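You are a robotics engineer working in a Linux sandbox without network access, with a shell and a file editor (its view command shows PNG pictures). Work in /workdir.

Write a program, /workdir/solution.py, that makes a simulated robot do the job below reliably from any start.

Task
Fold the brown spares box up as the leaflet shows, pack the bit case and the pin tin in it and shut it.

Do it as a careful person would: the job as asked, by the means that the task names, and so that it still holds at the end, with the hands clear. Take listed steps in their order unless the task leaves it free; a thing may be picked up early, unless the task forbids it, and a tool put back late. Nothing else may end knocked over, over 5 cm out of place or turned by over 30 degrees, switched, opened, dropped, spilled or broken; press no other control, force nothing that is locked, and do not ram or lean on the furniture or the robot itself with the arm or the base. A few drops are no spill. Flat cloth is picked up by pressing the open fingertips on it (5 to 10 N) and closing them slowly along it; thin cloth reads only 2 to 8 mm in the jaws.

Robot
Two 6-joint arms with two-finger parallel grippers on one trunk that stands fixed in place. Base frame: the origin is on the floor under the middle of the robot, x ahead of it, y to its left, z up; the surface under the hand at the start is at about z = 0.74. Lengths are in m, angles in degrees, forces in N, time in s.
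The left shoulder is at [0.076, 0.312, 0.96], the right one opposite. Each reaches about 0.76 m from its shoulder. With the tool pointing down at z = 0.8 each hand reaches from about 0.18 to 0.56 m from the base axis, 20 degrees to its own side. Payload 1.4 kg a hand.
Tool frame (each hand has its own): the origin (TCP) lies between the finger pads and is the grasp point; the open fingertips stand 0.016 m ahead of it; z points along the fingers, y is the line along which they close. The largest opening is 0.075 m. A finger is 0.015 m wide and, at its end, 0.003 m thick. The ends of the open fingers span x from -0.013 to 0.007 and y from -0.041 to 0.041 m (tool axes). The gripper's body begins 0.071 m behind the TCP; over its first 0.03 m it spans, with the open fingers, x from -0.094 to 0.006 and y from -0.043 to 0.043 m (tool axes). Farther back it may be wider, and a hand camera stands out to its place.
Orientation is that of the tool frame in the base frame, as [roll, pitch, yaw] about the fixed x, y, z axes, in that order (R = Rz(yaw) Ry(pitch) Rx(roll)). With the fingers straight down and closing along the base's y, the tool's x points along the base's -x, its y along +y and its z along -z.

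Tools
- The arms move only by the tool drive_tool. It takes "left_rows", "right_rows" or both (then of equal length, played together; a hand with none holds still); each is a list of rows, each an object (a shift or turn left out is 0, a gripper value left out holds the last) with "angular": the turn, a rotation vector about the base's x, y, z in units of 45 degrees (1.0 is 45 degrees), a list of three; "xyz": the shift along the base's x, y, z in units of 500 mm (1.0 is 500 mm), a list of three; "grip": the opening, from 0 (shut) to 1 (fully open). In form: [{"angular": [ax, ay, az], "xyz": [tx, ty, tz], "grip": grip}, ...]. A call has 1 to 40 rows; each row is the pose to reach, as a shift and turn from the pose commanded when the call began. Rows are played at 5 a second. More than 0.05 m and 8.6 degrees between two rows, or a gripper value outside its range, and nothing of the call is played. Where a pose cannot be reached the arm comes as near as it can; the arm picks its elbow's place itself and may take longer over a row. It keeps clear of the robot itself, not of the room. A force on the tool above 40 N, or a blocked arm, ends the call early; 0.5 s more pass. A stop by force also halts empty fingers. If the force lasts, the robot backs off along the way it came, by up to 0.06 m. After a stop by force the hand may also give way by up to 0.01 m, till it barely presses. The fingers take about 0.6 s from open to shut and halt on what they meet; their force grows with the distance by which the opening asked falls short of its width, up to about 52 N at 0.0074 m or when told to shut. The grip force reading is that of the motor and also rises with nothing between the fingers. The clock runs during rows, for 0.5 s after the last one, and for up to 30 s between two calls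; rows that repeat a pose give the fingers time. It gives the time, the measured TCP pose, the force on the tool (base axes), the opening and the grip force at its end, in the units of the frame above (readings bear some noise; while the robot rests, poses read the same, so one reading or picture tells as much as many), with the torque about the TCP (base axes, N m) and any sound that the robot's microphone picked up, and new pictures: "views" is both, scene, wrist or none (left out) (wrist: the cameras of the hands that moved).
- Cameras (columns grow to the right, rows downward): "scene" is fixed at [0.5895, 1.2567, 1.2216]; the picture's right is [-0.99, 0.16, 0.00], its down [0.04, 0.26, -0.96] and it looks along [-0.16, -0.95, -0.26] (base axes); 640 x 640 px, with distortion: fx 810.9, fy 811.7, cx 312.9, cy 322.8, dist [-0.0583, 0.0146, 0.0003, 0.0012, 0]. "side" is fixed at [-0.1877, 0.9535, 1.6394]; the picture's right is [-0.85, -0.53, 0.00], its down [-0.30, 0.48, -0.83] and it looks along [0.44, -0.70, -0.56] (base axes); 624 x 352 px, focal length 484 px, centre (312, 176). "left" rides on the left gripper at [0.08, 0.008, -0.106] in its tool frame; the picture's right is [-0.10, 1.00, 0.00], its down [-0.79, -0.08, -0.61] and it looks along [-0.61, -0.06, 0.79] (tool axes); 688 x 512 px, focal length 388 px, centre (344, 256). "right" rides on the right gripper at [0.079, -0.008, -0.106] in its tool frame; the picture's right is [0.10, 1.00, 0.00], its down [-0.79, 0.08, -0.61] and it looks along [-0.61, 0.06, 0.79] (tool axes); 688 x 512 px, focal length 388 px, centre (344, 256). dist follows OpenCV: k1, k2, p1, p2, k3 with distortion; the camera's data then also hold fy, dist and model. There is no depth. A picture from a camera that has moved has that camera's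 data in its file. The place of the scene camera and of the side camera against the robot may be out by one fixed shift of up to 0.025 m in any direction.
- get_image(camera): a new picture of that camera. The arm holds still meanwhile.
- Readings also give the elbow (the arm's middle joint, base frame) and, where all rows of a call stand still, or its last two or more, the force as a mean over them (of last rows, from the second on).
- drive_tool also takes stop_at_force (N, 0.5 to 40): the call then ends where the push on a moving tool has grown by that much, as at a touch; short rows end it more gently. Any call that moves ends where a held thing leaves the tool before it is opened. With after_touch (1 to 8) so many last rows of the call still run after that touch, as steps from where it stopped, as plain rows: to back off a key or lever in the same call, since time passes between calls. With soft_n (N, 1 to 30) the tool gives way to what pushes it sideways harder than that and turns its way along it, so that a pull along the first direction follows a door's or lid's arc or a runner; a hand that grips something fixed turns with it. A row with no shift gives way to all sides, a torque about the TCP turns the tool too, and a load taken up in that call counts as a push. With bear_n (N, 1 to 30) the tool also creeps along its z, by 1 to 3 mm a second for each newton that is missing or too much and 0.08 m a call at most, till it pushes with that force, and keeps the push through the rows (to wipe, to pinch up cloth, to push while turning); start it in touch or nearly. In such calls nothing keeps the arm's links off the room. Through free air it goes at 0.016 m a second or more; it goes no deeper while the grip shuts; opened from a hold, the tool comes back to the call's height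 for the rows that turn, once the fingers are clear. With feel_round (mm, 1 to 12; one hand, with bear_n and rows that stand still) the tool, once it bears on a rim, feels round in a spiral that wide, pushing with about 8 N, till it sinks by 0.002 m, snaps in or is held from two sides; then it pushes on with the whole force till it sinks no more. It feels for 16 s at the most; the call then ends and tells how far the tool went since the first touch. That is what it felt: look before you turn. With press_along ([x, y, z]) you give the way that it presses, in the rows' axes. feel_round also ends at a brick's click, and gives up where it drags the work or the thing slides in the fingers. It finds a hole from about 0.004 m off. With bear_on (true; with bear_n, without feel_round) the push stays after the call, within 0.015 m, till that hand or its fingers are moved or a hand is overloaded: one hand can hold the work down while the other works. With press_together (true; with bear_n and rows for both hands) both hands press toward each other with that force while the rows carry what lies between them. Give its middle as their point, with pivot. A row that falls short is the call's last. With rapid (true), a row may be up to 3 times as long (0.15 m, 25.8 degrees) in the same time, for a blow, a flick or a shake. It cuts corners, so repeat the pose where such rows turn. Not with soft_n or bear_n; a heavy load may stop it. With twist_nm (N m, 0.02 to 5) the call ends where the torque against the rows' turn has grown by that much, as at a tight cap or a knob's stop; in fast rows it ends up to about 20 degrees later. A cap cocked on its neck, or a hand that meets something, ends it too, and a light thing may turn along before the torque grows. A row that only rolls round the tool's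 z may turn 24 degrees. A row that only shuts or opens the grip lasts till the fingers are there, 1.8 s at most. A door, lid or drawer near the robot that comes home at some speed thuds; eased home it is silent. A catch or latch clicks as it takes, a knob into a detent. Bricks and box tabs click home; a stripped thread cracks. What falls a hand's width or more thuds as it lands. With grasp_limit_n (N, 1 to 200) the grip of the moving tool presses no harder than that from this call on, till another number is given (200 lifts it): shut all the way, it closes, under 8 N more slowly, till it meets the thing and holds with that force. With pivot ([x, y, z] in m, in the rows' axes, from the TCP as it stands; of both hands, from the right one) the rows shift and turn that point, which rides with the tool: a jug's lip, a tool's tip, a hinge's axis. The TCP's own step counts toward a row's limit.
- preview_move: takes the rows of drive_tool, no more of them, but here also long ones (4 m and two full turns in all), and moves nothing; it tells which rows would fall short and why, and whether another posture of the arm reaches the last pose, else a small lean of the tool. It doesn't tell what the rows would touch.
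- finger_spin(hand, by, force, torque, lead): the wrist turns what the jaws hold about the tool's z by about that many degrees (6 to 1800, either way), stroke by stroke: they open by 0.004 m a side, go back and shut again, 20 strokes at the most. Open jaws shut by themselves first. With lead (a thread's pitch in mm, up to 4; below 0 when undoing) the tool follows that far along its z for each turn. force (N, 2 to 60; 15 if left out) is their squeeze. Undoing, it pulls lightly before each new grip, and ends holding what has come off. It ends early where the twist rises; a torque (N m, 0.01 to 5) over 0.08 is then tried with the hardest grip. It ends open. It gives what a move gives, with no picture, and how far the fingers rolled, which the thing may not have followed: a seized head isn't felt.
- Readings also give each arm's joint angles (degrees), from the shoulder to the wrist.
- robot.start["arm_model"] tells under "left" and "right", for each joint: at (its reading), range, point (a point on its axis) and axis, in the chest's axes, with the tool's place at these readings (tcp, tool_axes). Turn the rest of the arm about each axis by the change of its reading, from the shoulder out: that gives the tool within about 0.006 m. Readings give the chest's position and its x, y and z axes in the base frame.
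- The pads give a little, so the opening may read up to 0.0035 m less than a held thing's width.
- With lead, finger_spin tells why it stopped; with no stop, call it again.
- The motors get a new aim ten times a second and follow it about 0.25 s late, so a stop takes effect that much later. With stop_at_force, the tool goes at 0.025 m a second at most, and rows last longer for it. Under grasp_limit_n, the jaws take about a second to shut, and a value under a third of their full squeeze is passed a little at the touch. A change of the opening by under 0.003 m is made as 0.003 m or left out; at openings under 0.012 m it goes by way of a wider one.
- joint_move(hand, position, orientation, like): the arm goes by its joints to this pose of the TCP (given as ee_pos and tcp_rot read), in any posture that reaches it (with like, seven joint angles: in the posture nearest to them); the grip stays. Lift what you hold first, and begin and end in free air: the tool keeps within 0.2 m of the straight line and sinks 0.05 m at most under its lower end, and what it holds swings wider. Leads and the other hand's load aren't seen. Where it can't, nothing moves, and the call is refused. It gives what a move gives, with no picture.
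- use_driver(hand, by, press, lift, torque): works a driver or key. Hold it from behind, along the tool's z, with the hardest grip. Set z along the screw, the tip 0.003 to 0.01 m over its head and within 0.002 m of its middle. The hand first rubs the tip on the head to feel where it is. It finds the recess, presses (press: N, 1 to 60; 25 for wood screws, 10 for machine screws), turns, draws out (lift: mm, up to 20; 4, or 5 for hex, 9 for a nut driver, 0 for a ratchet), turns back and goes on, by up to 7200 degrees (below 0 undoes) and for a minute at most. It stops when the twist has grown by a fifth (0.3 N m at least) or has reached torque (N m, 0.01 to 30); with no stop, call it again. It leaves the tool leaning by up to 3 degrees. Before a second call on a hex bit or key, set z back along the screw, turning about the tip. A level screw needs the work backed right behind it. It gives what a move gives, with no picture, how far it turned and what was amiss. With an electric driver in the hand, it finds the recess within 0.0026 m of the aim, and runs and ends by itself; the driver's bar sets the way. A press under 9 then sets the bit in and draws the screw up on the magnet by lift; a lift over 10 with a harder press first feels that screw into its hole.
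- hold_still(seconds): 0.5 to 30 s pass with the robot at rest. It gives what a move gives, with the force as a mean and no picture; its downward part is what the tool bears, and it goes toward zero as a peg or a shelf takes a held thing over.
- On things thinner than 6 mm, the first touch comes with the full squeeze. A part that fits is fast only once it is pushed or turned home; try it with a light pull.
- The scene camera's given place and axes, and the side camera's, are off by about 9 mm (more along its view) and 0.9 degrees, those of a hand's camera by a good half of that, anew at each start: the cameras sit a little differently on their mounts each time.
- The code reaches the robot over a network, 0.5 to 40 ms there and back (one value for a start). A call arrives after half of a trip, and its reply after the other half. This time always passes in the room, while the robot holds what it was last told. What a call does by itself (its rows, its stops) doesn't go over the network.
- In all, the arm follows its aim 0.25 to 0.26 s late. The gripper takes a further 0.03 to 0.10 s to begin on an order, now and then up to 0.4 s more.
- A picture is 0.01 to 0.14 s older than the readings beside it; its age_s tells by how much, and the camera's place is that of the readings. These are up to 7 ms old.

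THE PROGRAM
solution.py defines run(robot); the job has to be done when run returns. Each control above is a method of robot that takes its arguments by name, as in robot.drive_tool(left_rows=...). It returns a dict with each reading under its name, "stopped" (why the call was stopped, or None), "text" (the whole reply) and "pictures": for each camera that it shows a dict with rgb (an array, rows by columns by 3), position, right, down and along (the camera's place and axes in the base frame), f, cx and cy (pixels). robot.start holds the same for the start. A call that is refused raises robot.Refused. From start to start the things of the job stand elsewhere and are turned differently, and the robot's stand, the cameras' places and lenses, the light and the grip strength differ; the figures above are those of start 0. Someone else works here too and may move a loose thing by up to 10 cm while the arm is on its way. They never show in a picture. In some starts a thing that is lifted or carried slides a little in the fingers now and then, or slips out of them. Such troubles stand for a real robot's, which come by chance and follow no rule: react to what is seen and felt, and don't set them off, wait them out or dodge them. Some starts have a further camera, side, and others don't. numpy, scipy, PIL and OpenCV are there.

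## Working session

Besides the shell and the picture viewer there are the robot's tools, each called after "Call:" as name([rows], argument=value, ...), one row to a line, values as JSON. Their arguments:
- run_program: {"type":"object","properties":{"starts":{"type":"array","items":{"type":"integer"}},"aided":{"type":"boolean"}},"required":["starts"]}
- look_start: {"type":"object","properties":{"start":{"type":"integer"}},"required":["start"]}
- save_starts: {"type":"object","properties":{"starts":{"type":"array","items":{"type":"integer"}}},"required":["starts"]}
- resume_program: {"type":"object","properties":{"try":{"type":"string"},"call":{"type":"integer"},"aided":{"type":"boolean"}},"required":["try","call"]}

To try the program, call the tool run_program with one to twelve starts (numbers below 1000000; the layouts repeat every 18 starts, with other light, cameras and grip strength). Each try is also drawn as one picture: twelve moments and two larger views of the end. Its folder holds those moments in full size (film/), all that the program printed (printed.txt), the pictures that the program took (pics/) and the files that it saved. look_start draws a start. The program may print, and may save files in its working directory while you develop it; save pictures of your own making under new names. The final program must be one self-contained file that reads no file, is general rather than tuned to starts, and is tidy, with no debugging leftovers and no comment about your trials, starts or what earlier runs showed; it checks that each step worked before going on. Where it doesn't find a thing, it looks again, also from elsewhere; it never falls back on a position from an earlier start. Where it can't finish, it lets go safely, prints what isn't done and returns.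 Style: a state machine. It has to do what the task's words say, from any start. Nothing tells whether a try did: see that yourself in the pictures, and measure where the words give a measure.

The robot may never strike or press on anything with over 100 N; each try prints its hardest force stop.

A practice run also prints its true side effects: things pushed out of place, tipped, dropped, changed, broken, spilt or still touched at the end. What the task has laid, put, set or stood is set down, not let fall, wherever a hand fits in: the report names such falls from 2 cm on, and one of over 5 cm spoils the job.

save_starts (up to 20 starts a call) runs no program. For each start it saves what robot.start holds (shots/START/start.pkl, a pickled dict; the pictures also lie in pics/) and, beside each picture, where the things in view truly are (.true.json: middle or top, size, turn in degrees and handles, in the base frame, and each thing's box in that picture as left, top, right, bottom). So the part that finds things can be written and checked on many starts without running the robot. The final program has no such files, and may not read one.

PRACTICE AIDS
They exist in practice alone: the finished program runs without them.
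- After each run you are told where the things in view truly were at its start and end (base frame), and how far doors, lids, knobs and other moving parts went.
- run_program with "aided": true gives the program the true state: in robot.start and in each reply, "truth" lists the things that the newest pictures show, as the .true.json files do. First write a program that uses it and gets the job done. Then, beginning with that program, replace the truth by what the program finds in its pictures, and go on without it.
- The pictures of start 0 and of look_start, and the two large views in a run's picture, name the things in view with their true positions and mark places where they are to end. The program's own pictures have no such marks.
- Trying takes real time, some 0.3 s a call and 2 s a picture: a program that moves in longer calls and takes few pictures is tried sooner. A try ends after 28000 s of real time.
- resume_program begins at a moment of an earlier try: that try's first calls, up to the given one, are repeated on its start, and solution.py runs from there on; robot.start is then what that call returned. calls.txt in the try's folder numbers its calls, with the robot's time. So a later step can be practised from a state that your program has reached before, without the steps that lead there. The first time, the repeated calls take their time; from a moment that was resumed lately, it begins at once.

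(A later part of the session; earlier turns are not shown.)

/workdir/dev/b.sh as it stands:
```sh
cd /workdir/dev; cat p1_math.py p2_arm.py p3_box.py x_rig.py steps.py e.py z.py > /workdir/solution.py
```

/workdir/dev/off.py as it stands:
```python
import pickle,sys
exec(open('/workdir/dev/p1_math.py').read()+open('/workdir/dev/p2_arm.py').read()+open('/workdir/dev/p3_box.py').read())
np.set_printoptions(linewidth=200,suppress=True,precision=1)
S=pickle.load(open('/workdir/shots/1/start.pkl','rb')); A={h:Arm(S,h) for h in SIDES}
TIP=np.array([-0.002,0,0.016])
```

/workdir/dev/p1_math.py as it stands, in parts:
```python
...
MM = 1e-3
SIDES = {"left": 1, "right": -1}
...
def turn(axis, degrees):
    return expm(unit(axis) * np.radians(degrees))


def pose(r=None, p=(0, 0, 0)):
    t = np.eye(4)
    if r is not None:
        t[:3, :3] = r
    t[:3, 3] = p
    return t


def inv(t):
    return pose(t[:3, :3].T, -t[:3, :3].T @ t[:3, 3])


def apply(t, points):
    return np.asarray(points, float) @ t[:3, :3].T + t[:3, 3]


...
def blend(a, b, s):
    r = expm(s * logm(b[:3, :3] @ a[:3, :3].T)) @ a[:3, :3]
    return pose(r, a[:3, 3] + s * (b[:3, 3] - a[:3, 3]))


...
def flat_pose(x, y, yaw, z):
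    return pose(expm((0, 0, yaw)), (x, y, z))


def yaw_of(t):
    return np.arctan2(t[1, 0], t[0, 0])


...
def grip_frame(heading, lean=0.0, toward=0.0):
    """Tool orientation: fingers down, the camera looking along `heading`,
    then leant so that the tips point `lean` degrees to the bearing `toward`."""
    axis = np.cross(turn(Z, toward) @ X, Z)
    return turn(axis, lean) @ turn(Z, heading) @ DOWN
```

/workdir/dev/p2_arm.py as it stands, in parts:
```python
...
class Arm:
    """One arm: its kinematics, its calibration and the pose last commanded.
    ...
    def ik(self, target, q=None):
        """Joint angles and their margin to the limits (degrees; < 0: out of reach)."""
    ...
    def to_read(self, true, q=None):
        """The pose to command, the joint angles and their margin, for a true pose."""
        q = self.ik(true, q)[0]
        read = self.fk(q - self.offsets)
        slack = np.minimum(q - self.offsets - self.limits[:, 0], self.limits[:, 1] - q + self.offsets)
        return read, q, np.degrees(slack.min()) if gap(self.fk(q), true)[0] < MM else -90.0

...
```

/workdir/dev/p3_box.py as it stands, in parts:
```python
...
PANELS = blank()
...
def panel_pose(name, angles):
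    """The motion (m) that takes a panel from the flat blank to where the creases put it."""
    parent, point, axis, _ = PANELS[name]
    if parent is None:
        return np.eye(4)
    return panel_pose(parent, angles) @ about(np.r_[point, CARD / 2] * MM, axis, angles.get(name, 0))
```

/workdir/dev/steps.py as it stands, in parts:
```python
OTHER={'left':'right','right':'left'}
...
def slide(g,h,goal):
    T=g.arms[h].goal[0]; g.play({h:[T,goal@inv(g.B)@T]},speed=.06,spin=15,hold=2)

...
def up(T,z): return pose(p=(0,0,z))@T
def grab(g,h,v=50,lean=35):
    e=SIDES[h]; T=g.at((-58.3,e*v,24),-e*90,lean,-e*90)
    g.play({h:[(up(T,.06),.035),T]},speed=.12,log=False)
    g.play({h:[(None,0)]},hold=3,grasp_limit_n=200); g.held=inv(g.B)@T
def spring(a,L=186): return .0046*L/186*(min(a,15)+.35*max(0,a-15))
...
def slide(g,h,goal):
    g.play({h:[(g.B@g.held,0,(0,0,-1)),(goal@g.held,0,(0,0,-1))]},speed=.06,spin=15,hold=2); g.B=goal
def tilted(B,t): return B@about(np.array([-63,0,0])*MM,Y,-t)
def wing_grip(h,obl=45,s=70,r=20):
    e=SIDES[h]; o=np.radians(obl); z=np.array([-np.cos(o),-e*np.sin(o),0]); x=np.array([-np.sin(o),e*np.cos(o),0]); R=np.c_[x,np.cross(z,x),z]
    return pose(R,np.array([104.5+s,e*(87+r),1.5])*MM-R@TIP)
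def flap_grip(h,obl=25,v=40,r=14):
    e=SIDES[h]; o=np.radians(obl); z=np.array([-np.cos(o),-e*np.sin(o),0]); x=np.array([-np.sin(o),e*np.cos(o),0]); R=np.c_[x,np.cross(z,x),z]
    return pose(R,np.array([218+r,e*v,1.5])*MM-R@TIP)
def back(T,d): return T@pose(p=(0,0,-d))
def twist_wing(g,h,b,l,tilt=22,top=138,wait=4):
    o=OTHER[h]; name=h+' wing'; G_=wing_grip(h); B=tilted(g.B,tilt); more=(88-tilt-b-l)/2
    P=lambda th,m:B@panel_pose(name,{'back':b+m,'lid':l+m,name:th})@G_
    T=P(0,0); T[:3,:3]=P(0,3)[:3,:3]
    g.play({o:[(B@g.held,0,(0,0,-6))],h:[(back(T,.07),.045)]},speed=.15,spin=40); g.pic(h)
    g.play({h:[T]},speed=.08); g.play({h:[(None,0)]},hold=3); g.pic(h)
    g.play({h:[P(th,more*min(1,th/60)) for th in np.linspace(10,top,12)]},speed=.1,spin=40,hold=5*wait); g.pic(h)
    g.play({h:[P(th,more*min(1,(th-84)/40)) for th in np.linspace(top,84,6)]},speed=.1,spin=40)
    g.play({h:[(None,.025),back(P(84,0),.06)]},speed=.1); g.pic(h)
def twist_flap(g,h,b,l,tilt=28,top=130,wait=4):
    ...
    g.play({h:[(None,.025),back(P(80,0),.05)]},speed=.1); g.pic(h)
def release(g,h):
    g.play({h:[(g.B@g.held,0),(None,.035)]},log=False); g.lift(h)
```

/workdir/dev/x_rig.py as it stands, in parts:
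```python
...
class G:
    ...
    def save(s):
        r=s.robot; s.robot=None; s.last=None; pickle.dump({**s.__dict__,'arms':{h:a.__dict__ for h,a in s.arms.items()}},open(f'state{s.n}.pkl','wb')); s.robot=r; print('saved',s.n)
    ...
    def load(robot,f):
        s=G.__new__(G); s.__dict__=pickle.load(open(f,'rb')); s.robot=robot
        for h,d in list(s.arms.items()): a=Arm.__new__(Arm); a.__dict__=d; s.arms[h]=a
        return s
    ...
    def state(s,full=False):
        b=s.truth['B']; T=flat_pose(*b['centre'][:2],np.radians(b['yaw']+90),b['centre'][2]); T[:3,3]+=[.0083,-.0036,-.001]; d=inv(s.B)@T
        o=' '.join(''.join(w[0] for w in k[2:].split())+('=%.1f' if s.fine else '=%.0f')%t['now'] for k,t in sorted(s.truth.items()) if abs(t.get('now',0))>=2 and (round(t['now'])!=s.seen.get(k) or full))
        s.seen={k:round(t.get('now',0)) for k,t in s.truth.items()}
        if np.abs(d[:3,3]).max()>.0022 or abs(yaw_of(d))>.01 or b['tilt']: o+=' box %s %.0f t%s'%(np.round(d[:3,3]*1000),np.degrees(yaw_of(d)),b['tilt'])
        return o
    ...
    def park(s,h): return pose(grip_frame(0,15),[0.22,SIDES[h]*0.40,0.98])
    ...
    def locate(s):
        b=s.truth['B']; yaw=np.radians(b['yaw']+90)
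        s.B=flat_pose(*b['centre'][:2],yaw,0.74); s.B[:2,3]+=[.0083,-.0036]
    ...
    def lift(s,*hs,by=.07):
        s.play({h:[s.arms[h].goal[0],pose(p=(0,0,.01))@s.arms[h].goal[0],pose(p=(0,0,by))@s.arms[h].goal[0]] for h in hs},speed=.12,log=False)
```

Call:
resume_program(try="052_start1", call=171, aided=true)

```text
start 1: the program ran to its end; ended at 404 s after 4 calls; force stops 0; side effects: spares front is still touched; spares inner is still touched; picture: runs/053_start1/film.png
truly, at the start (base frame, m): brown spares box middle [0.407, -0.049, 0.741], turned -94.0 degrees; bit case middle [0.448, -0.266, 0.749], turned -175.0 degrees; brown spares box inside top [0.409, -0.049, 0.743], turned -94.0 degrees; pin tin middle [0.47, 0.129, 0.749], turned 23.0 degrees; brown spares box right front ear middle [0.315, -0.157, 0.741], turned to -0.0 degrees (shut 90.0, open 0.0); brown spares box right side middle [0.4, -0.162, 0.741], turned to 0.0 degrees (shut 90.0, open 0.0); brown spares box right back ear middle [0.482, -0.167, 0.741], turned to 0.0 degrees (shut 90.0, open 0.0); brown spares box front wall middle [0.324, -0.044, 0.741], turned to -0.0 degrees (shut 90.0, open 0.0); brown spares box wall top middle [0.299, -0.042, 0.741], turned to -0.0 degrees (shut 90.0, open 0.0); brown spares box inner wall middle [0.275, -0.041, 0.741], turned to 0.0 degrees (shut 90.0, open 0.0); brown spares box back wall middle [0.49, -0.055, 0.741], turned to -0.0 degrees (shut 90.0, open 0.0); brown spares box right lid wing middle [0.564, -0.162, 0.741], turned to 0.0 degrees (shut 90.0, open 0.0); brown spares box left front ear middle [0.329, 0.069, 0.741], turned to -0.0 degrees (shut 90.0, open 0.0); brown spares box lid middle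 [0.568, -0.06, 0.741], turned to -0.0 degrees (shut 90.0, open 0.0); brown spares box left side middle [0.414, 0.064, 0.741], turned to 0.0 degrees (shut 90.0, open 0.0); box leaflet middle [0.533, -0.546, 0.873], turned -94.0 degrees
truly, at the end (base frame, m): brown spares box middle [0.321, 0.063, 0.761], turned -89.0 degrees; bit case middle [0.448, -0.266, 0.749], turned -175.0 degrees; brown spares box inside top [0.322, 0.063, 0.763], turned -89.0 degrees; pin tin middle [0.29, 0.331, 0.749], turned 0.0 degrees; brown spares box right front ear middle [0.26, -0.003, 0.763], turned to 89.5 degrees (shut 90.0, open 0.0); brown spares box wall top middle [0.251, 0.062, 0.784], turned to 80.4 degrees (shut 90.0, open 0.0); brown spares box inner wall middle [0.261, 0.062, 0.765], turned to 100.2 degrees (shut 90.0, open 0.0); brown spares box front wall middle [0.255, 0.062, 0.762], turned to 89.6 degrees (shut 90.0, open 0.0); brown spares box right side middle [0.316, -0.029, 0.782], turned to 88.7 degrees (shut 90.0, open 0.0); brown spares box left lid wing middle [0.422, 0.168, 0.873], turned to 1.5 degrees (shut 90.0, open 0.0); brown spares box right back ear middle [0.372, -0.003, 0.802], turned to 84.8 degrees (shut 90.0, open 0.0); brown spares box back wall middle [0.389, 0.065, 0.801], turned to 44.0 degrees (shut 90.0, open 0.0); brown spares box lid flap middle [0.457, 0.066, 0.936], turned to 0.0 degrees (shut 90.0, open 0.0); brown spares box left side middle [0.312, 0.155, 0.782], turned to 88.7 degrees (shut 90.0, open 0.0); brown spares box left back ear middle [0.369, 0.132, 0.802], turned to 84.8 degrees (shut 90.0, open 0.0); brown spares box lid middle [0.424, 0.065, 0.87], turned to 0.7 degrees (shut 90.0, open 0.0)
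truly, parts that move: brown spares box right front ear turns from 90 (shut) to 0 (open) degrees: -0 at the start, -0 to 112.5 on the way, 89.5 at the end; brown spares box right side turns from 90 (shut) to 0 (open) degrees: 0 at the start, 0 to 89.1 on the way, 88.7 at the end; brown spares box right back ear turns from 90 (shut) to 0 (open) degrees: 0 at the start, 0 to 90.1 on the way, 84.8 at the end; brown spares box front wall turns from 90 (shut) to 0 (open) degrees: -0 at the start, -0 to 91.6 on the way, 89.6 at the end; brown spares box wall top turns from 90 (shut) to 0 (open) degrees: -0 at the start, -0.2 to 80.7 on the way, 80.4 at the end; brown spares box inner wall turns from 90 (shut) to 0 (open) degrees: 0 at the start, 0 to 111 on the way, 100.2 at the end; brown spares box back wall turns from 90 (shut) to 0 (open) degrees: -0 at the start, -0.7 to 44 on the way, 44 at the end; brown spares box right lid wing turns from 90 (shut) to 0 (open) degrees: 0 at the start, 0 to 0.6 on the way, 0.6 at the end
  !! margin left -8.8 [ -2.2  38.7  63.6  94.1  45.6 -92.9]
  >> None ['left hand out of reach, approached as far as the arm can: row 8 (row 8: joint 4 at its end (1 is at the shoulder); short by 0.005 m and 7.0 degrees)']
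    bw=44 fw=90 iw=100 lbe=85 lfe=90 ls=89 rbe=85 rfe=90 rs=89 wt=80 box [-6. -1. 20.] 1 t19
HALT
```

```bash
cd /workdir; cat > dev/dry.py <<'E'
exec(''.join(open(f'/workdir/dev/{f}.py').read() for f in ('p1_math','p2_arm','p3_box','x_rig','steps')))
from scipy.spatial import cKDTree
def hand_pts(w=.04):
    P=[(x,y,z) for x in np.linspace(-94,6,9) for y in np.linspace(-43,43,8) for z in(-71,-101)]
    P+=[(30*np.cos(t),30*np.sin(t),z) for t in np.linspace(0,6.28,9) for z in np.linspace(-100,-200,6)]
    P+=[(80+x,y,-106+z) for x in(-15,15) for y in(-15,15) for z in(-15,15)]
    P+=[(x,e*y,16-l) for l in np.linspace(0,87,10) for x in np.linspace(-10-min(l*.7,45),6,4) for e in(1,-1) for y in(w*500,w*500+3+min(l*.38,25))]
    return np.array(P)*MM
class Dry(G):
    def play(s,paths,**k):
        n=max(len(p) for p in paths.values()); st={h:[99,9,9,9] for h in paths}; dm=9
        for i in range(n):
            nxt={}
            for h,p in paths.items():
                w=p[min(i,len(p)-1)]; w=w if isinstance(w,tuple) else (w,None); c=s.arms[h].goal
                nxt[h]=(c[0] if w[0] is None else w[0],c[1] if w[1] is None else w[1],np.zeros(3))
            for t in(.25,.5,.75,1):
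                pts={}
                for h,a in s.arms.items():
                    T=blend(a.goal[0],nxt[h][0],t) if h in paths else a.goal[0]; pts[h]=apply(T,hand_pts(nxt[h][1] if h in paths else a.goal[1]))
                    if h in paths:
                        _,q,m=a.to_read(T,a.q); a.q=q if m>-60 else a.q; c=apply(T,[.08,0,-.106]); far=pts[h][pts[h][:,0]>.29]
                        st[h]=np.minimum(st[h],[m,c[0] if c[2]<.88 else 9,pts[h][:198,2].min()-.74,far[:,1].min() if len(far) else 9])
                dm=min(dm,cKDTree(pts['left']).query(pts['right'])[0].min())
            for h in paths: s.arms[h].goal=nxt[h]
        print(' '.join(f'{h[0]}: m{v[0]:.0f} camx{v[1]*1000:.0f} z{v[2]*1000:.0f} y{v[3]*1000:.0f}' for h,v in st.items()),f'gap{dm*1000:.0f}',end=' | ')
        return {'text':'click'}
    def pic(s,h): pass
    def show(s,*h): pass
def dry(f):
    g=G.load(None,f); g.__class__=Dry; return g
E
python3 - <<'E'
s=open('/workdir/dev/steps.py').read()
s=s.replace("""    T=P(0,0); T[:3,:3]=P(0,3)[:3,:3]
    g.play({o:[(B@g.held,0,(0,0,-6))],h:[(back(T,.07),.045)]}""","""    T=P(0,0); T[:3,:3]=P(0,4)[:3,:3]
    g.play({o:[(B@g.held,0,(0,0,-6))],h:[(pose(p=g.B[:3,1]*SIDES[h]*.055)@T,.05)]}""")
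open('/workdir/dev/steps.py','w').write(s)
E
cat > /tmp/a.py <<'E'
exec(open('/workdir/dev/dry.py').read())
for x,y,yaw in ((.335,.06,0),(.335,.06,10),(.35,.075,12)):
    g=dry('/workdir/runs/052_start1/state171.pkl'); g.B=flat_pose(x,y,np.radians(yaw),.74); print('\n',x,y,yaw)
    twist_wing(g,'left',44,1,tilt=25); print()
    g.play({'left':[g.park('left')],'right':[g.park('right')]}); grab(g,'left'); print()
    twist_wing(g,'right',44,1,tilt=22); print()
    twist_flap(g,'right',44,1)
E
python3 /tmp/a.py
```

```text
 0.335 0.06 0
r: m28 camx244 z66 y-81 l: m6 camx9000 z178 y191 gap207 | l: m8 camx9000 z205 y161 gap193 | l: m14 camx9000 z205 y161 gap212 | l: m16 camx9000 z206 y-2 gap27 | l: m22 camx9000 z223 y-2 gap27 | l: m36 camx9000 z241 y106 gap134 | 
l: m17 camx9000 z298 y172 r: m18 camx191 z127 y-443 gap259 | l: m25 camx277 z91 y85 gap454 | l: m29 camx277 z91 y85 gap471 | 
l: m9 camx248 z70 y85 r: m22 camx9000 z194 y-386 gap233 | r: m23 camx9000 z194 y-264 gap193 | r: m28 camx9000 z194 y-222 gap212 | r: m0 camx9000 z195 y-222 gap19 | r: m0 camx9000 z217 y-81 gap19 | r: m30 camx9000 z235 y-86 gap134 | 
l: m4 camx240 z62 y9000 r: m-90 camx9000 z302 y-151 gap173 | r: m-90 camx9000 z290 y-142 gap190 | r: m-90 camx9000 z290 y-126 gap208 | r: m-90 camx413 z77 y-126 l: m4 camx240 z62 y85 gap41 | r: m6 camx418 z77 y-126 gap41 | r: m58 camx9000 z160 y-147 gap87 | 
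 0.335 0.06 10
r: m26 camx277 z66 y-159 l: m18 camx9000 z179 y194 gap206 | l: m20 camx9000 z205 y171 gap193 | l: m27 camx9000 z205 y175 gap212 | l: m11 camx9000 z206 y-15 gap27 | l: m11 camx9000 z223 y-15 gap27 | l: m34 camx9000 z241 y116 gap134 | 
l: m17 camx9000 z298 y177 r: m17 camx215 z127 y-443 gap267 | l: m24 camx245 z91 y77 gap436 | l: m24 camx245 z91 y77 gap454 | 
l: m9 camx216 z70 y79 r: m1 camx9000 z194 y-385 gap233 | r: m3 camx9000 z194 y-236 gap193 | r: m7 camx9000 z194 y-195 gap212 | r: m10 camx9000 z195 y-198 gap19 | r: m12 camx9000 z217 y-73 gap19 | r: m30 camx9000 z235 y-82 gap134 | 
l: m6 camx209 z62 y9000 r: m-90 camx9000 z302 y-136 gap173 | r: m-90 camx9000 z290 y-121 gap190 | r: m-90 camx9000 z290 y-106 gap208 | r: m-90 camx441 z77 y-121 l: m6 camx209 z62 y77 gap41 | r: m7 camx446 z77 y-110 gap41 | r: m50 camx9000 z160 y-130 gap87 | 
 0.35 0.075 12
r: m32 camx282 z66 y-147 l: m17 camx9000 z179 y198 gap206 | l: m19 camx9000 z205 y187 gap193 | l: m26 camx9000 z205 y192 gap212 | l: m12 camx9000 z206 y-1 gap27 | l: m12 camx9000 z223 y-1 gap27 | l: m35 camx9000 z241 y130 gap134 | 
l: m17 camx9000 z298 y187 r: m19 camx231 z127 y-443 gap268 | l: m25 camx254 z91 y88 gap448 | l: m25 camx254 z91 y88 gap466 | 
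l: m9 camx226 z70 y88 r: m-90 camx9000 z194 y-380 gap233 | r: m-90 camx9000 z194 y-214 gap193 | r: m-90 camx9000 z194 y-174 gap212 | r: m-5 camx9000 z195 y-178 gap19 | r: m11 camx9000 z217 y-57 gap19 | r: m27 camx9000 z235 y-66 gap134 | 
l: m6 camx218 z62 y9000 r: m-90 camx9000 z302 y-117 gap173 | r: m-90 camx9000 z290 y-101 gap190 | r: m-90 camx9000 z290 y-87 gap208 | r: m-90 camx461 z77 y-104 l: m6 camx218 z62 y87 gap41 | r: m12 camx466 z77 y-91 gap41 | r: m48 camx9000 z160 y-111 gap87 | 
```

```bash
cd /workdir; python3 - <<'E'
s=open('/workdir/dev/steps.py').read()
i=s.index("def twist_wing"); j=s.index("def release")
s=s[:i]+'''def twist_wing(g,h,b,l,tilt=0,top=138,wait=4,obl=45):
    o=OTHER[h]; name=h+' wing'; G_=wing_grip(h,obl)
    P=lambda th,b,l,t=0:tilted(g.B,t)@panel_pose(name,{'back':b,'lid':l,name:th})@G_
    H=lambda t,f=12,fu=0:(tilted(g.B,t)@g.held,0,(fu,0,-f))
    T=P(0,b,l,tilt)
    if tilt: T[:3,:3]=P(0,b,l+8,tilt)[:3,:3]
    g.play({o:[H(tilt,3 if tilt else 12)],h:[(pose(p=g.B[:3,1]*SIDES[h]*.055)@T,.05)]},speed=.15,spin=40); g.pic(h)
    g.play({h:[T]},speed=.08); g.play({h:[(None,0)]},hold=3); g.pic(h)
    if tilt:
        def L(l,f=1):
            F=f*spring(l,175)/.043; return (P(0,b,l),0,(F*np.sin(np.radians(b)),0,-F*np.cos(np.radians(b))))
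        g.play({h:[L(30)],o:[H(0)]},speed=.08,spin=25)
        g.play({h:[L(a) for a in (45,60,75,84)]},speed=.08,spin=25,hold=15); g.pic(h); l=44
        g.play({h:[L(70,.6),L(55,.2),L(l,0)]},speed=.08,spin=25)
    g.play({h:[P(th,b,l) for th in np.linspace(10,top,12)]},speed=.1,spin=40,hold=5*wait); g.pic(h)
    g.play({h:[P(th,b,l) for th in np.linspace(top,84,6)]},speed=.1,spin=40)
    g.play({h:[(None,.025),back(P(84,b,l),.06)]},speed=.1); g.pic(h)
def twist_flap(g,h,b,l,top=135,wait=4,end=180,obl=25):
    o=OTHER[h]; G_=flap_grip(h,obl)
    def P(th):
        m=min(0,end-b-l-th)/2; return g.B@panel_pose('flap',{'back':b+m,'lid':l+m,'flap':th})@G_
    g.play({h:[(up(P(0),.045),.05)]},speed=.15,spin=40); g.pic(h)
    g.play({h:[P(0)]},speed=.08); g.play({h:[(None,0)]},hold=3); g.pic(h)
    g.play({h:[P(th) for th in np.linspace(10,top,12)]},speed=.1,spin=40,hold=5*wait); g.pic(h)
    g.play({h:[P(th) for th in np.linspace(top,80,6)]},speed=.1,spin=40)
    g.play({h:[(None,.025),back(P(80),.05)]},speed=.1); g.pic(h)
'''+s[j:]
open('/workdir/dev/steps.py','w').write(s)
E
cat > /tmp/a.py <<'E'
exec(open('/workdir/dev/dry.py').read())
for x,y,yaw,v,lean,obl in ((.335,.06,8,50,35,45),(.335,.06,8,50,50,45),(.335,.06,8,48,58,45),(.335,.06,8,50,50,38)):
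    g=dry('/workdir/runs/052_start1/state171.pkl'); g.B=flat_pose(x,y,np.radians(yaw),.74); print('\n\n',x,y,yaw,v,lean,obl)
    grab(g,'right',v,lean); print()
    twist_wing(g,'left',44,1,tilt=25,obl=obl); print()
    g.play({'left':[g.park('left')],'right':[g.park('right')]}); grab(g,'left',v,lean); print()
    twist_wing(g,'right',44,42,obl=obl); print()
    twist_flap(g,'right',44,42)
E
python3 /tmp/a.py | sed 's/camx9000 //g; s/ y9000//g'
```

```text
 0.335 0.06 8 50 35 45
r: m46 camx283 z91 y-156 gap191 | r: m48 camx303 z91 y-156 gap200 | 
r: m27 camx271 z66 y-156 l: m16 z178 y194 gap207 | l: m18 z205 y169 gap193 | l: m25 z205 y173 gap212 | l: m26 camx418 z141 y173 r: m31 camx279 z73 y-156 gap181 | l: m11 camx332 z104 y158 gap129 | l: m15 camx337 z110 y159 gap130 | l: m21 camx254 z156 y-9 gap4 | l: m21 camx254 z158 y-9 gap4 | l: m36 camx254 z160 y112 gap82 | 
l: m17 z231 y174 r: m19 camx238 z142 y-443 gap230 | l: m25 camx251 z91 y79 gap440 | l: m25 camx251 z91 y79 gap457 | 
l: m25 camx251 z91 y79 r: m30 camx476 z154 y-385 gap202 | r: m36 camx468 z154 y-246 gap153 | r: m41 camx468 z154 y-205 gap167 | r: m17 camx288 z154 y-207 gap2 | r: m17 camx288 z159 y-82 gap2 | r: m58 z163 y-90 gap83 | 
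r: m-90 z226 y-130 gap90 | r: m-90 z231 y-111 gap106 | r: m10 z231 y-111 gap126 | r: m-5 camx390 z56 y-124 gap18 | r: m-5 camx392 z56 y-124 gap18 | r: m18 z125 y-151 gap19 | 

 0.335 0.06 8 50 50 45
r: m39 camx284 z74 y-182 gap202 | r: m39 camx305 z74 y-182 gap222 | 
r: m19 camx288 z51 y-184 l: m16 z178 y194 gap231 | l: m18 z205 y169 gap217 | l: m25 z205 y173 gap234 | l: m26 camx418 z141 y173 r: m24 camx292 z57 y-184 gap206 | l: m11 camx332 z104 y158 gap161 | l: m15 camx337 z110 y159 gap162 | l: m21 camx254 z156 y-9 gap9 | l: m21 camx254 z158 y-9 gap9 | l: m36 camx254 z160 y112 gap113 | 
l: m17 z231 y174 r: m19 camx236 z128 y-443 gap254 | l: m16 camx250 z74 y99 gap471 | l: m16 camx250 z74 y113 gap487 | 
l: m16 camx250 z74 y113 r: m30 camx476 z154 y-385 gap233 | r: m36 camx468 z154 y-246 gap182 | r: m41 camx468 z154 y-205 gap194 | r: m17 camx288 z154 y-207 gap6 | r: m17 camx288 z159 y-82 gap6 | r: m58 z163 y-90 gap114 | 
r: m-90 z226 y-130 gap119 | r: m-90 z231 y-111 gap125 | r: m10 z231 y-111 gap143 | r: m-5 camx390 z56 y-124 gap51 | r: m-5 camx392 z56 y-124 gap51 | r: m18 z125 y-151 gap51 | 

 0.335 0.06 8 48 58 45
r: m35 camx284 z58 y-194 gap205 | r: m35 camx304 z58 y-194 gap234 | 
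r: m18 camx296 z41 y-196 l: m16 z178 y194 gap243 | l: m18 z205 y169 gap228 | l: m25 z205 y173 gap244 | l: m26 camx418 z141 y173 r: m22 camx298 z47 y-196 gap219 | l: m11 camx332 z104 y158 gap177 | l: m15 camx337 z110 y159 gap178 | l: m21 camx254 z156 y-9 gap19 | l: m21 camx254 z158 y-9 gap19 | l: m36 camx254 z160 y112 gap129 | 
l: m17 z231 y174 r: m19 camx234 z120 y-443 gap267 | l: m13 camx195 z58 y98 gap486 | l: m13 camx250 z58 y126 gap502 | 
l: m13 camx250 z58 y126 r: m30 camx476 z154 y-385 gap247 | r: m36 camx468 z154 y-246 gap196 | r: m41 camx468 z154 y-205 gap207 | r: m17 camx288 z154 y-207 gap16 | r: m17 camx288 z159 y-82 gap16 | r: m58 z163 y-90 gap130 | 
r: m-90 z226 y-130 gap135 | r: m-90 z231 y-111 gap137 | r: m10 z231 y-111 gap153 | r: m-5 camx390 z56 y-124 gap64 | r: m-5 camx392 z56 y-124 gap64 | r: m18 z125 y-151 gap67 | 

 0.335 0.06 8 50 50 38
r: m39 camx284 z74 y-182 gap202 | r: m39 camx305 z74 y-182 gap222 | 
r: m19 camx288 z51 y-184 l: m15 z181 y193 gap231 | l: m17 z213 y158 gap216 | l: m22 z213 y158 gap233 | l: m23 z148 y159 r: m24 camx292 z57 y-184 gap203 | l: m12 camx322 z110 y143 gap146 | l: m16 camx328 z117 y144 gap147 | l: m26 z164 y1 gap4 | l: m26 z166 y1 gap4 | l: m44 z168 y113 gap115 | 
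l: m17 z240 y174 r: m19 camx236 z128 y-443 gap257 | l: m16 camx250 z74 y99 gap471 | l: m16 camx250 z74 y113 gap487 | 
l: m16 camx250 z74 y113 r: m30 z162 y-382 gap228 | r: m34 z162 y-234 gap177 | r: m37 z162 y-193 gap183 | r: m17 z162 y-193 gap9 | r: m17 z166 y-77 gap9 | r: m61 z170 y-86 gap117 | 
r: m-90 z235 y-127 gap122 | r: m-90 z231 y-111 gap125 | r: m10 z231 y-111 gap143 | r: m-5 camx390 z56 y-124 gap51 | r: m-5 camx392 z56 y-124 gap51 | r: m18 z125 y-151 gap51 | 
```

```bash
cd /workdir; cat > /tmp/a.py <<'E'
exec(open('/workdir/dev/dry.py').read())
def scan(h,Ts):
    q=None; m=[]
    for T in Ts:
        q,mm=A[h].ik(T,q); m.append(mm)
        if mm<-60: q=None
    return m
S=pickle.load(open('/workdir/shots/1/start.pkl','rb')); A={h:Arm(S,h) for h in SIDES}
def gp(T1,T2,w1=.003,w2=.003): return cKDTree(apply(T1,hand_pts(w1))).query(apply(T2,hand_pts(w2)))[0].min()*1000
for x,y,yaw in ((.31,.06,0),(.31,.06,10),(.335,.06,10),(.31,.03,5),(.31,.09,10)):
    B=flat_pose(x,y,np.radians(yaw),.74)
    for b,l in ((44,42),(50,45)):
        W=lambda h,th,obl=45:B@panel_pose(h+' wing',{'back':b,'lid':l,h+' wing':th})@wing_grip(h,obl)
        print(x,y,yaw,b+l,'wings',[round(min(scan(h,[W(h,t) for t in (90,60,30,0,60,110,138)]))) for h in SIDES],'gaps',round(gp(W('left',138),W('right',0))),round(gp(W('left',75),W('right',138))),'ymin',round(apply(W('right',0),hand_pts())[:,1].min(),3),end=' flap ')
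        for obl in (15,25,35):
            def P(th,end):
                m=min(0,end-b-l-th)/2; return B@panel_pose('flap',{'back':b+m,'lid':l+m,'flap':th})@flap_grip('left',obl)
            print(obl,np.round(scan('left',[P(60,180),up(P(0,180),.03),P(0,180),P(80,180),P(135,170),P(135,180),P(135,190)])).astype(int)[1:],end=' ')
        print()
E
python3 /tmp/a.py
```

```text
0.31 0.06 0 86 wings [30, 11] gaps 67 20 ymin -0.222 flap 15 [ 15  22  12  -3 -21 -38] 25 [ 22  28   3  -8 -25 -41] 35 [ 28  34  -3 -11 -27 -42] 
0.31 0.06 0 95 wings [22, 7] gaps 67 20 ymin -0.222 flap 15 [ 29  35 -16  -3 -21 -38] 25 [ 35  42 -25  -8 -25 -41] 35 [ 41  48 -32 -11 -27 -42] 
0.31 0.06 10 86 wings [17, 21] gaps 67 20 ymin -0.2 flap 15 [ 20  26  19  -2 -22 -40] 25 [ 28  34   7 -10 -27 -43] 35 [ 36  43  -3 -15 -31 -45] 
0.31 0.06 10 95 wings [8, 22] gaps 67 20 ymin -0.206 flap 15 [ 31  38  -9  -2 -22 -40] 25 [ 40  46 -20 -10 -27 -43] 35 [ 48  55 -31 -15 -31 -45] 
0.335 0.06 10 86 wings [20, 20] gaps 67 20 ymin -0.2 flap 15 [ 16  23  19   1 -17 -35] 25 [ 25  32   9  -5 -22 -38] 35 [ 34  40   0 -10 -25 -40] 
0.335 0.06 10 95 wings [12, 26] gaps 67 20 ymin -0.206 flap 15 [ 30  36  -7   2 -17 -35] 25 [ 38  45 -17  -5 -22 -38] 35 [ 46  53 -25 -10 -25 -40] 
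0.31 0.03 5 86 wings [19, 23] gaps 67 20 ymin -0.242 flap 15 [ 16  23  21   2 -17 -34] 25 [ 26  32  10  -5 -22 -37] 35 [ 34  41   1 -10 -25 -39] 
0.31 0.03 5 95 wings [11, 18] gaps 67 20 ymin -0.245 flap 15 [ 30  36  -6   2 -17 -34] 25 [ 38  45 -16  -5 -22 -37] 35 [ 47  54 -24 -10 -25 -39] 
0.31 0.09 10 86 wings [22, 12] gaps 67 20 ymin -0.17 flap 15 [ 20  26  13  -7 -27 -44] 25 [ 27  33   2 -14 -32 -48] 35 [ 33  40  -9 -19 -35 -50] 
0.31 0.09 10 95 wings [14, 18] gaps 67 20 ymin -0.176 flap 15 [ 31  38 -17  -7 -26 -44] 25 [ 38  45 -29 -14 -32 -48] 35 [ 45  52 -40 -19 -35 -50] 
```

```bash
cd /workdir; python3 - <<'E'
s=open('/workdir/dev/steps.py').read()
i=s.index("def twist_wing"); j=s.index("def release")
s=s[:i]+'''def W(g,h,th,b,l,t=0): return tilted(g.B,t)@panel_pose(h+' wing',{'back':b,'lid':l,h+' wing':th})@wing_grip(h)
def take_wing(g,h,b,l,tilt=0):
    T=W(g,h,0,b,l,tilt); paths={}
    if tilt: T[:3,:3]=W(g,h,0,b,l+8,tilt)[:3,:3]; paths[OTHER[h]]=[(tilted(g.B,tilt)@g.held,0,(0,0,-3))]
    g.play({**paths,h:[(pose(p=g.B[:3,1]*SIDES[h]*.04)@T,.05)]},speed=.15,spin=40); g.pic(h)
    g.play({h:[T]},speed=.08); g.play({h:[(None,0)]},hold=3)
def crease_lid(g,h,b,top=84):
    def L(l,f=1):
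        F=f*spring(l,175)/.043; return (W(g,h,0,b,l),0,(F*np.sin(np.radians(b)),0,-F*np.cos(np.radians(b))))
    g.play({h:[L(30)],OTHER[h]:[(g.B@g.held,0,(-2,0,-12))]},speed=.08,spin=25)
    g.play({h:[L(a) for a in (45,60,75,top)]},speed=.08,spin=25,hold=15); g.pic('scene'); print(g.state(True))
    g.play({h:[L(70,.6),L(55,.2),L(44,0)]},speed=.08,spin=25)
def twist_wing(g,h,b,l,top=138,end=84,wait=4):
    g.play({h:[W(g,h,th,b,l) for th in np.linspace(10,top,12)]},speed=.1,spin=40,hold=5*wait); g.pic('scene'); print(g.state(True))
    g.play({h:[W(g,h,th,b,l) for th in np.linspace(top,end,6)]},speed=.1,spin=40)
def leave_wing(g,h,b,l):
    T=W(g,h,84,b,l); g.play({h:[T,(None,.025),back(T,.06)]},speed=.1)
def twist_flap(g,h,b,l,top=112,wait=4,end=163,obl=15):
    G_=flap_grip(h,obl)
    def P(th):
        m=np.clip(end-20-b-l-th*.8,end-b-l-top,0)/2; return g.B@panel_pose('flap',{'back':b+m,'lid':l+m,'flap':th})@G_
    g.play({h:[(up(P(0),.04),.05)]},speed=.15,spin=40); g.pic(h)
    g.play({h:[P(0)]},speed=.08); g.play({h:[(None,0)]},hold=3)
    g.play({h:[P(th) for th in np.linspace(10,top,12)]},speed=.1,spin=40,hold=5*wait); g.pic('scene'); print(g.state(True))
    g.play({h:[P(th) for th in np.linspace(top,62,6)]},speed=.1,spin=40)
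    g.play({h:[(None,.03),back(P(62),.05)]},speed=.1)
'''+s[j:]
open('/workdir/dev/steps.py','w').write(s)
E
cat > dev/e.py <<'E'
def run(robot,g=None):
    g=g or G.load(robot,'/workdir/runs/052_start1/state171.pkl'); g.pic('scene'); b,l=44,1
    slide(g,'right',flat_pose(.335,.075,np.radians(10),.74))
    take_wing(g,'left',b,l,25); crease_lid(g,'left',b); l=44
    release(g,'right'); take_wing(g,'right',b,l)
    twist_wing(g,'left',b,l,end=62); twist_wing(g,'right',b,l)
    g.play({'left':[W(g,'left',84,b,l)]}); leave_wing(g,'right',b,l); leave_wing(g,'left',b,l); g.lift('left',by=.04); g.show('scene'); g.locate()
    g.play({'left':[pose(grip_frame(-45,20,-45),[.33,.25,.97])]},speed=.15)
    grab(g,'right',50,45); g.play({'right':[(None,0,(0,0,-10))]}); twist_flap(g,'left',44,42); g.lift('left',by=.05); release(g,'right'); g.show('scene'); g.locate(); g.save()
E
cat > /tmp/a.py <<'E'
exec(open('/workdir/dev/dry.py').read()); exec(open('/workdir/dev/e.py').read())
g=dry('/workdir/runs/052_start1/state171.pkl'); Dry.locate=Dry.save=lambda s:0; Dry.state=lambda s,f=0:''
run(None,g)
E
python3 /tmp/a.py | sed 's/camx9000 //g; s/ y9000//g'; sh dev/b.sh
```

```text
r: m45 camx277 z91 y-148 gap189 | r: m29 camx278 z66 y-144 l: m18 z179 y194 gap195 | l: m20 z205 y186 gap193 | l: m25 z205 y190 gap212 | l: m26 camx409 z141 y191 r: m34 camx286 z73 y-144 gap181 | l: m9 camx323 z104 y172 gap129 | 
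l: m13 camx328 z110 y172 gap130 | r: m52 camx310 z91 y-143 gap164 | r: m52 camx310 z91 y-143 gap147 | r: m38 camx395 z156 y-225 gap161 | r: m40 camx473 z156 y-215 gap204 | r: m43 camx473 z156 y-186 gap203 | l: m21 camx250 z156 y6 gap67 | 
l: m21 camx250 z158 y6 gap67 | r: m18 camx280 z156 y-189 gap29 | 
r: m18 camx281 z158 y-66 gap29 | l: m31 camx251 z159 y127 gap92 | r: m58 camx287 z160 y-76 gap92 | l: m34 camx251 z160 y126 gap101 | l: m34 z204 y126 gap101 | l: m28 z256 y141 gap117 | r: m44 camx285 z80 y-158 gap157 | r: m45 camx311 z80 y-157 gap213 | r: m45 camx311 z80 y-157 gap213 | l: m11 z277 y61 gap130 | l: m14 z237 y61 gap114 | l: m20 z237 y61 gap132 | l: m16 z95 y44 gap21 | 
l: m16 z95 y44 gap20 | l: m26 z159 y45 gap30 | l: m26 z185 y54 gap58 | r: m45 camx311 z80 y-157 gap94 | r: m45 camx311 z80 y-157 gap43 | 
```

Call:
resume_program(try="052_start1", call=171, aided=true)

```text
start 1: the program ran to its end; ended at 495 s after 45 calls; force stops 0; side effects: none; picture: runs/054_start1/film.png
truly, at the start (base frame, m): brown spares box middle [0.407, -0.049, 0.741], turned -94.0 degrees; bit case middle [0.448, -0.266, 0.749], turned -175.0 degrees; brown spares box inside top [0.409, -0.049, 0.743], turned -94.0 degrees; pin tin middle [0.47, 0.129, 0.749], turned 23.0 degrees; brown spares box right front ear middle [0.315, -0.157, 0.741], turned to -0.0 degrees (shut 90.0, open 0.0); brown spares box right side middle [0.4, -0.162, 0.741], turned to 0.0 degrees (shut 90.0, open 0.0); brown spares box right back ear middle [0.482, -0.167, 0.741], turned to 0.0 degrees (shut 90.0, open 0.0); brown spares box front wall middle [0.324, -0.044, 0.741], turned to -0.0 degrees (shut 90.0, open 0.0); brown spares box wall top middle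 [0.299, -0.042, 0.741], turned to -0.0 degrees (shut 90.0, open 0.0); brown spares box inner wall middle [0.275, -0.041, 0.741], turned to 0.0 degrees (shut 90.0, open 0.0); brown spares box back wall middle [0.49, -0.055, 0.741], turned to -0.0 degrees (shut 90.0, open 0.0); brown spares box right lid wing middle [0.564, -0.162, 0.741], turned to 0.0 degrees (shut 90.0, open 0.0); brown spares box left front ear middle [0.329, 0.069, 0.741], turned to -0.0 degrees (shut 90.0, open 0.0); brown spares box lid middle [0.568, -0.06, 0.741], turned to -0.0 degrees (shut 90.0, open 0.0); brown spares box left side middle [0.414, 0.064, 0.741], turned to 0.0 degrees (shut 90.0, open 0.0); box leaflet middle [0.533, -0.546, 0.873], turned -94.0 degrees
truly, at the end (base frame, m): brown spares box middle [0.325, 0.08, 0.741], turned -80.0 degrees; bit case middle [0.448, -0.266, 0.749], turned -175.0 degrees; brown spares box inside top [0.326, 0.08, 0.743], turned -80.0 degrees; pin tin middle [0.29, 0.331, 0.749], turned 0.0 degrees; brown spares box right front ear middle [0.279, 0.005, 0.764], turned to 89.5 degrees (shut 90.0, open 0.0); brown spares box wall top middle [0.267, 0.069, 0.785], turned to 77.4 degrees (shut 90.0, open 0.0); brown spares box right side middle [0.341, -0.011, 0.763], turned to 88.6 degrees (shut 90.0, open 0.0); brown spares box inner wall middle [0.271, 0.07, 0.765], turned to 101.4 degrees (shut 90.0, open 0.0); brown spares box front wall middle [0.264, 0.069, 0.763], turned to 89.5 degrees (shut 90.0, open 0.0); brown spares box lid flap middle [0.408, 0.095, 0.893], turned to 61.4 degrees (shut 90.0, open 0.0); brown spares box right lid wing middle [0.42, 0.006, 0.831], turned to 78.7 degrees (shut 90.0, open 0.0); brown spares box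 right back ear middle [0.396, 0.024, 0.763], turned to 84.6 degrees (shut 90.0, open 0.0); brown spares box left lid wing middle [0.388, 0.183, 0.831], turned to 78.2 degrees (shut 90.0, open 0.0); brown spares box lid middle [0.419, 0.097, 0.828], turned to 42.9 degrees (shut 90.0, open 0.0); brown spares box back wall middle [0.401, 0.094, 0.756], turned to 43.6 degrees (shut 90.0, open 0.0); brown spares box left side middle [0.308, 0.17, 0.763], turned to 88.6 degrees (shut 90.0, open 0.0)
truly, parts that move: brown spares box right front ear turns from 90 (shut) to 0 (open) degrees: -0 at the start, -0 to 89.9 on the way, 89.5 at the end; brown spares box right side turns from 90 (shut) to 0 (open) degrees: 0 at the start, 0 to 88.7 on the way, 88.6 at the end; brown spares box right back ear turns from 90 (shut) to 0 (open) degrees: 0 at the start, 0 to 86.4 on the way, 84.6 at the end; brown spares box front wall turns from 90 (shut) to 0 (open) degrees: -0 at the start, -0 to 90.5 on the way, 89.5 at the end; brown spares box wall top turns from 90 (shut) to 0 (open) degrees: -0 at the start, -0 to 80.4 on the way, 77.4 at the end; brown spares box inner wall turns from 90 (shut) to 0 (open) degrees: 0 at the start, 0 to 101.9 on the way, 101.4 at the end; brown spares box back wall turns from 90 (shut) to 0 (open) degrees: -0 at the start, -0 to 56.9 on the way, 43.6 at the end; brown spares box right lid wing turns from 90 (shut) to 0 (open) degrees: 0 at the start, 0 to 136.6 on the way, 78.7 at the end
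] F [-2 -1  4] w 2.1 gf 54 bw=57 iw=100 lbe=86 l=16 rbe=86 box [-1. -2.  0.] 0 t0
#178 r tips [-57.4 -52.6  22.1] [-66.2 -52.5  22.3] F [ 0  0 11] w 8.8 gf 54  box [-1. -2.  0.] 0 t0
#179 l tips [ 49.5 107.1  85.9] F [-1  1  2] w 2.1 gf 54 lbe=85 l=83 rbe=85
bw=57 fw=90 iw=100 lbe=85 lfe=90 ls=89 l=83 rbe=85 rfe=90 rs=89 wt=80
#181 l tips [ 94.8 106.9 101.8] F [-1 -2  0] w 2.1 gf 54 bw=44 l=44
#184 r tips [ 119.8 -150.   101.2] [  70.2 -150.   103.1] F [-2  1  0] w 49.7 gf 0 fw=89 wt=79
#186 r tips [ 119.5 -106.3  101. ] [  69.8 -106.2  102.8] F [-2 -1  0] w 49.7 gf 0 
#187 r tips [  95.5 -106.4  101.2] F [-1 -1  0] w 2.1 gf 54  box [-0. -4.  1.] 1 t0
#189 l tips [ 81.4  72.7 104.9] F [-1  0  0] w 2.1 gf 55 llw=136 box [-1. -5.  1.] 1 t0
bw=44 fw=89 iw=100 lbe=85 lfe=90 llw=136 ls=89 l=44 rbe=85 rfe=90 rs=89 wt=79 box [-1. -5.  1.] 1 t0
#191 l tips [ 79.1  96.1 102.9] F [0 0 0] w 2.1 gf 55 bw=43 llw=62 l=45 box [-0. -3.  1.] 1 t0
#193 r tips [ 79.2 -73.3 102.9] F [-1 -2  0] w 2.1 gf 54 bw=44 llw=63 l=44 lf=-7 rlw=137 box [-1.  2.  1.] -1 t0
bw=44 fw=89 iw=100 lbe=85 lfe=90 llw=63 ls=89 l=44 lf=-7 rbe=85 rfe=90 rlw=137 rs=89 wt=79 box [-1.  2.  1.] -1 t0
#195 r tips [ 76.4 -90.2 102.1] F [0 1 1] w 2.1 gf 54 bw=43 l=45 rlw=82 box [-0.  2.  1.] -1 t0
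#196 l tips [ 76.2  89.7 103.4] F [-1 -1  0] w 2.1 gf 54 llw=85 rbe=84 rlw=83
#197 r tips [  35.8 -104.9  144.8] [ 33.  -79.9 144.9] F [0 0 0] w 25.2 gf 0 llw=84 rlw=79
#198 l tips [ 32.1  81.4 145.4] [ 34.8 106.4 145.3] F [ 0 -1 -1] w 25.2 gf 0 llw=78
    bw=43 fw=89 iw=100 lbe=85 lfe=90 llw=78 ls=89 l=45 rbe=84 rfe=90 rlw=79 rs=89 wt=79
#201 l tips [ 21.1 159.9 215.3] [ 41.7 174.4 215.3] F [-1  0  0] w 25.2 gf 0 
#203 r tips [-54.3 -50.2  24.7] [-63.1 -50.2  24.7] F [0 0 1] w 8.8 gf 54 fw=90 iw=102
#204 r tips [-54.4 -52.1  22.5] [-63.2 -52.1  22.6] F [-1  0 11] w 8.8 gf 54 
#205 l tips [ 75.2  40.8 201.3] [125.1  40.7 197.6] F [-1  1 -1] w 50.0 gf 0 
#207 l tips [ 75.7  39.4 160.4] [125.6  39.1 156.8] F [ 1 -1  0] w 50.0 gf 0 
#208 l tips [ 99.9  39.6 156.8] F [0 0 0] w 2.1 gf 54 l=44
#209 l tips [151.6  40.9 113.8] F [-2  0  1] w 2.1 gf 53 bw=23 l=33 lf=109 rbe=82
bw=23 fw=90 iw=102 lbe=85 lfe=90 llw=78 ls=89 l=33 lf=109 rbe=82 rfe=90 rlw=79 rs=89 wt=79
#211 l tips [ 88.6  41.3 150.6] F [0 0 0] w 2.1 gf 54 bw=44 l=43 lf=61 rbe=85
#212 l tips [ 39.6  51.8 165.1] [ 55.4  51.8 190.3] F [ 0 -1 -1] w 29.7 gf 0 
    bw=44 fw=90 iw=101 lbe=85 lfe=90 llw=78 ls=89 l=43 lf=61 rbe=85 rfe=90 rlw=79 rs=89 wt=77
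saved 216
```

```bash
cd /workdir; cat > /tmp/a.py <<'E'
exec(open('/workdir/dev/off.py').read())
poly=np.array(PANELS['left wing'][3],'f4')
for T in range(115,181,5):
    for b in np.arange(44,91,.5):
        M=inv(panel_pose('left wing',{'back':b,'lid':T-b,'left wing':90}))
        if all(cv2.pointPolygonTest(poly,tuple(map(float,apply(M,np.array([u,87,z])*MM)[:2]*1000)),False)<0 for u in(56.7,59.7) for z in(43,40,35,30,25,20)): break
    print(T,b,end='; ')
E
python3 /tmp/a.py
cat >> dev/steps.py <<'E'
def pack(g,h,name,v):
    e=SIDES[h]; t=g.truth[name]; c=np.array(t['centre'][:2])+[.0083,-.0036]; rad=np.degrees(np.arctan2(c[1]-e*.3,c[0]-.06)); yaw=(t['yaw']-rad+e*20+90)%180-90+rad-e*20
    def T(p,yaw,z): R=grip_frame(yaw,6,yaw); return pose(R,np.r_[p,.74+z]-R@TIP)
    to=apply(g.B,[.002,v*MM,0])[:2]; y2=np.degrees(yaw_of(g.B))-e*90
    g.play({h:[(T(c,yaw,.09),.07),T(c,yaw,.004)]},speed=.2,spin=40,log=False)
    g.play({h:[(None,.03)]},grasp_limit_n=25,hold=4); w=g.arms[h].opening
    g.play({h:[T(c,yaw,.075),T(to,y2,.075)]},speed=.15,hold=2)
    g.play({h:[T(to,y2,.007)]},speed=.08,hold=2)
    g.play({h:[(None,w+.009),(None,w+.009),T(to,y2,.09)]},grasp_limit_n=200,log=False)
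def split(T): b=np.interp(T,[87,127,135,145,155,165,180],[44,67,74,81,86,88,89]); return {'back':b,'lid':T-b}
def side_forks(g,end=152,w=45,s=92,lam=45):
    def P(h,T,dv,f=1,gap=0):
        e=SIDES[h]; A=split(T); M=panel_pose('lid',A); n=M[:3,2]; p=apply(M,np.array([104.5+s,e*(87.5+dv-w*np.cos(np.radians(lam))),-gap])*MM)
        R=turn(X,-e*lam)@grip_frame(0,5,0); F=f*n*max(0,T-87)*.0022/.11/2+[0,-e*3*np.clip(1-dv/3,0,1)*f,0]
        return (g.B@pose(R,p-R@(TIP+[.006,-e*w/2*MM,0])),w*MM,F)
    g.play({h:[(pose(p=g.B[:3,1]*e*.05)@P(h,87,12,0,15)[0],w*MM),P(h,87,12,0,15)] for h,e in SIDES.items()},speed=.15,spin=40)
    for a in ((90,100,110),(118,124),(130,136),(144,end)):
        g.play({h:[P(h,T,np.interp(T,[100,120],[10,0])) for T in a] for h in SIDES},speed=.05,hold=2)
E
cat > dev/e.py <<'E'
def run(robot,g=None):
    g=g or G.load(robot,'/workdir/runs/054_start1/state216.pkl'); g.pic('scene'); g.locate()
    g.play({h:[g.park(h)] for h in SIDES},speed=.2,log=False); g.pic('scene')
    pack(g,'right','bit case',-36); g.play({'right':[g.park('right')]},speed=.2,log=False)
    pack(g,'left','pin tin',38); g.play({'left':[g.park('left')]},speed=.2,log=False); g.show('scene'); g.locate(); g.save()
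    side_forks(g); g.show('left','right','scene'); g.save()
E
cat > /tmp/a.py <<'E'
exec(open('/workdir/dev/dry.py').read()); exec(open('/workdir/dev/e.py').read())
Dry.locate=Dry.save=lambda s:0; Dry.state=lambda s,f=0:''
import re
run(None,dry(re.search("'(/workdir/runs.*?)'",open('/workdir/dev/e.py').read()).group(1)))
E
cp /tmp/a.py dev/d.py; python3 dev/d.py | sed 's/camx9000 //g; s/ y9000//g'; sh dev/b.sh
```

```text
115 44.0; 120 54.0; 125 66.0; 130 71.5; 135 76.5; 140 80.0; 145 82.5; 150 84.0; 155 85.0; 160 86.0; 165 86.5; 170 87.0; 175 87.5; 180 88.0; l: m17 z251 y116 r: m19 z186 y-443 gap164 | r: m30 camx362 z90 y-430 gap604 | r: m52 camx362 z90 y-314 gap625 | r: m31 camx362 z107 y-314 gap266 | r: m34 camx358 z93 y-70 gap272 | r: m28 camx358 z93 y-70 gap261 | r: m19 z208 y-443 gap346 | l: m25 camx204 z90 y264 gap628 | l: m36 camx204 z90 y284 gap653 | l: m37 camx204 z107 y26 gap395 | l: m48 camx312 z93 y26 gap399 | l: m41 camx312 z93 y26 gap391 | l: m17 z208 y94 gap452 | l: m24 z137 y160 r: m27 z137 y-375 gap131 | l: m44 z138 y143 r: m45 z138 y-165 gap117 | l: m44 z133 y134 r: m46 z133 y-163 gap107 | l: m38 z123 y130 r: m46 z123 y-166 gap107 | l: m31 z104 y126 r: m47 z104 y-170 gap107 | 
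```

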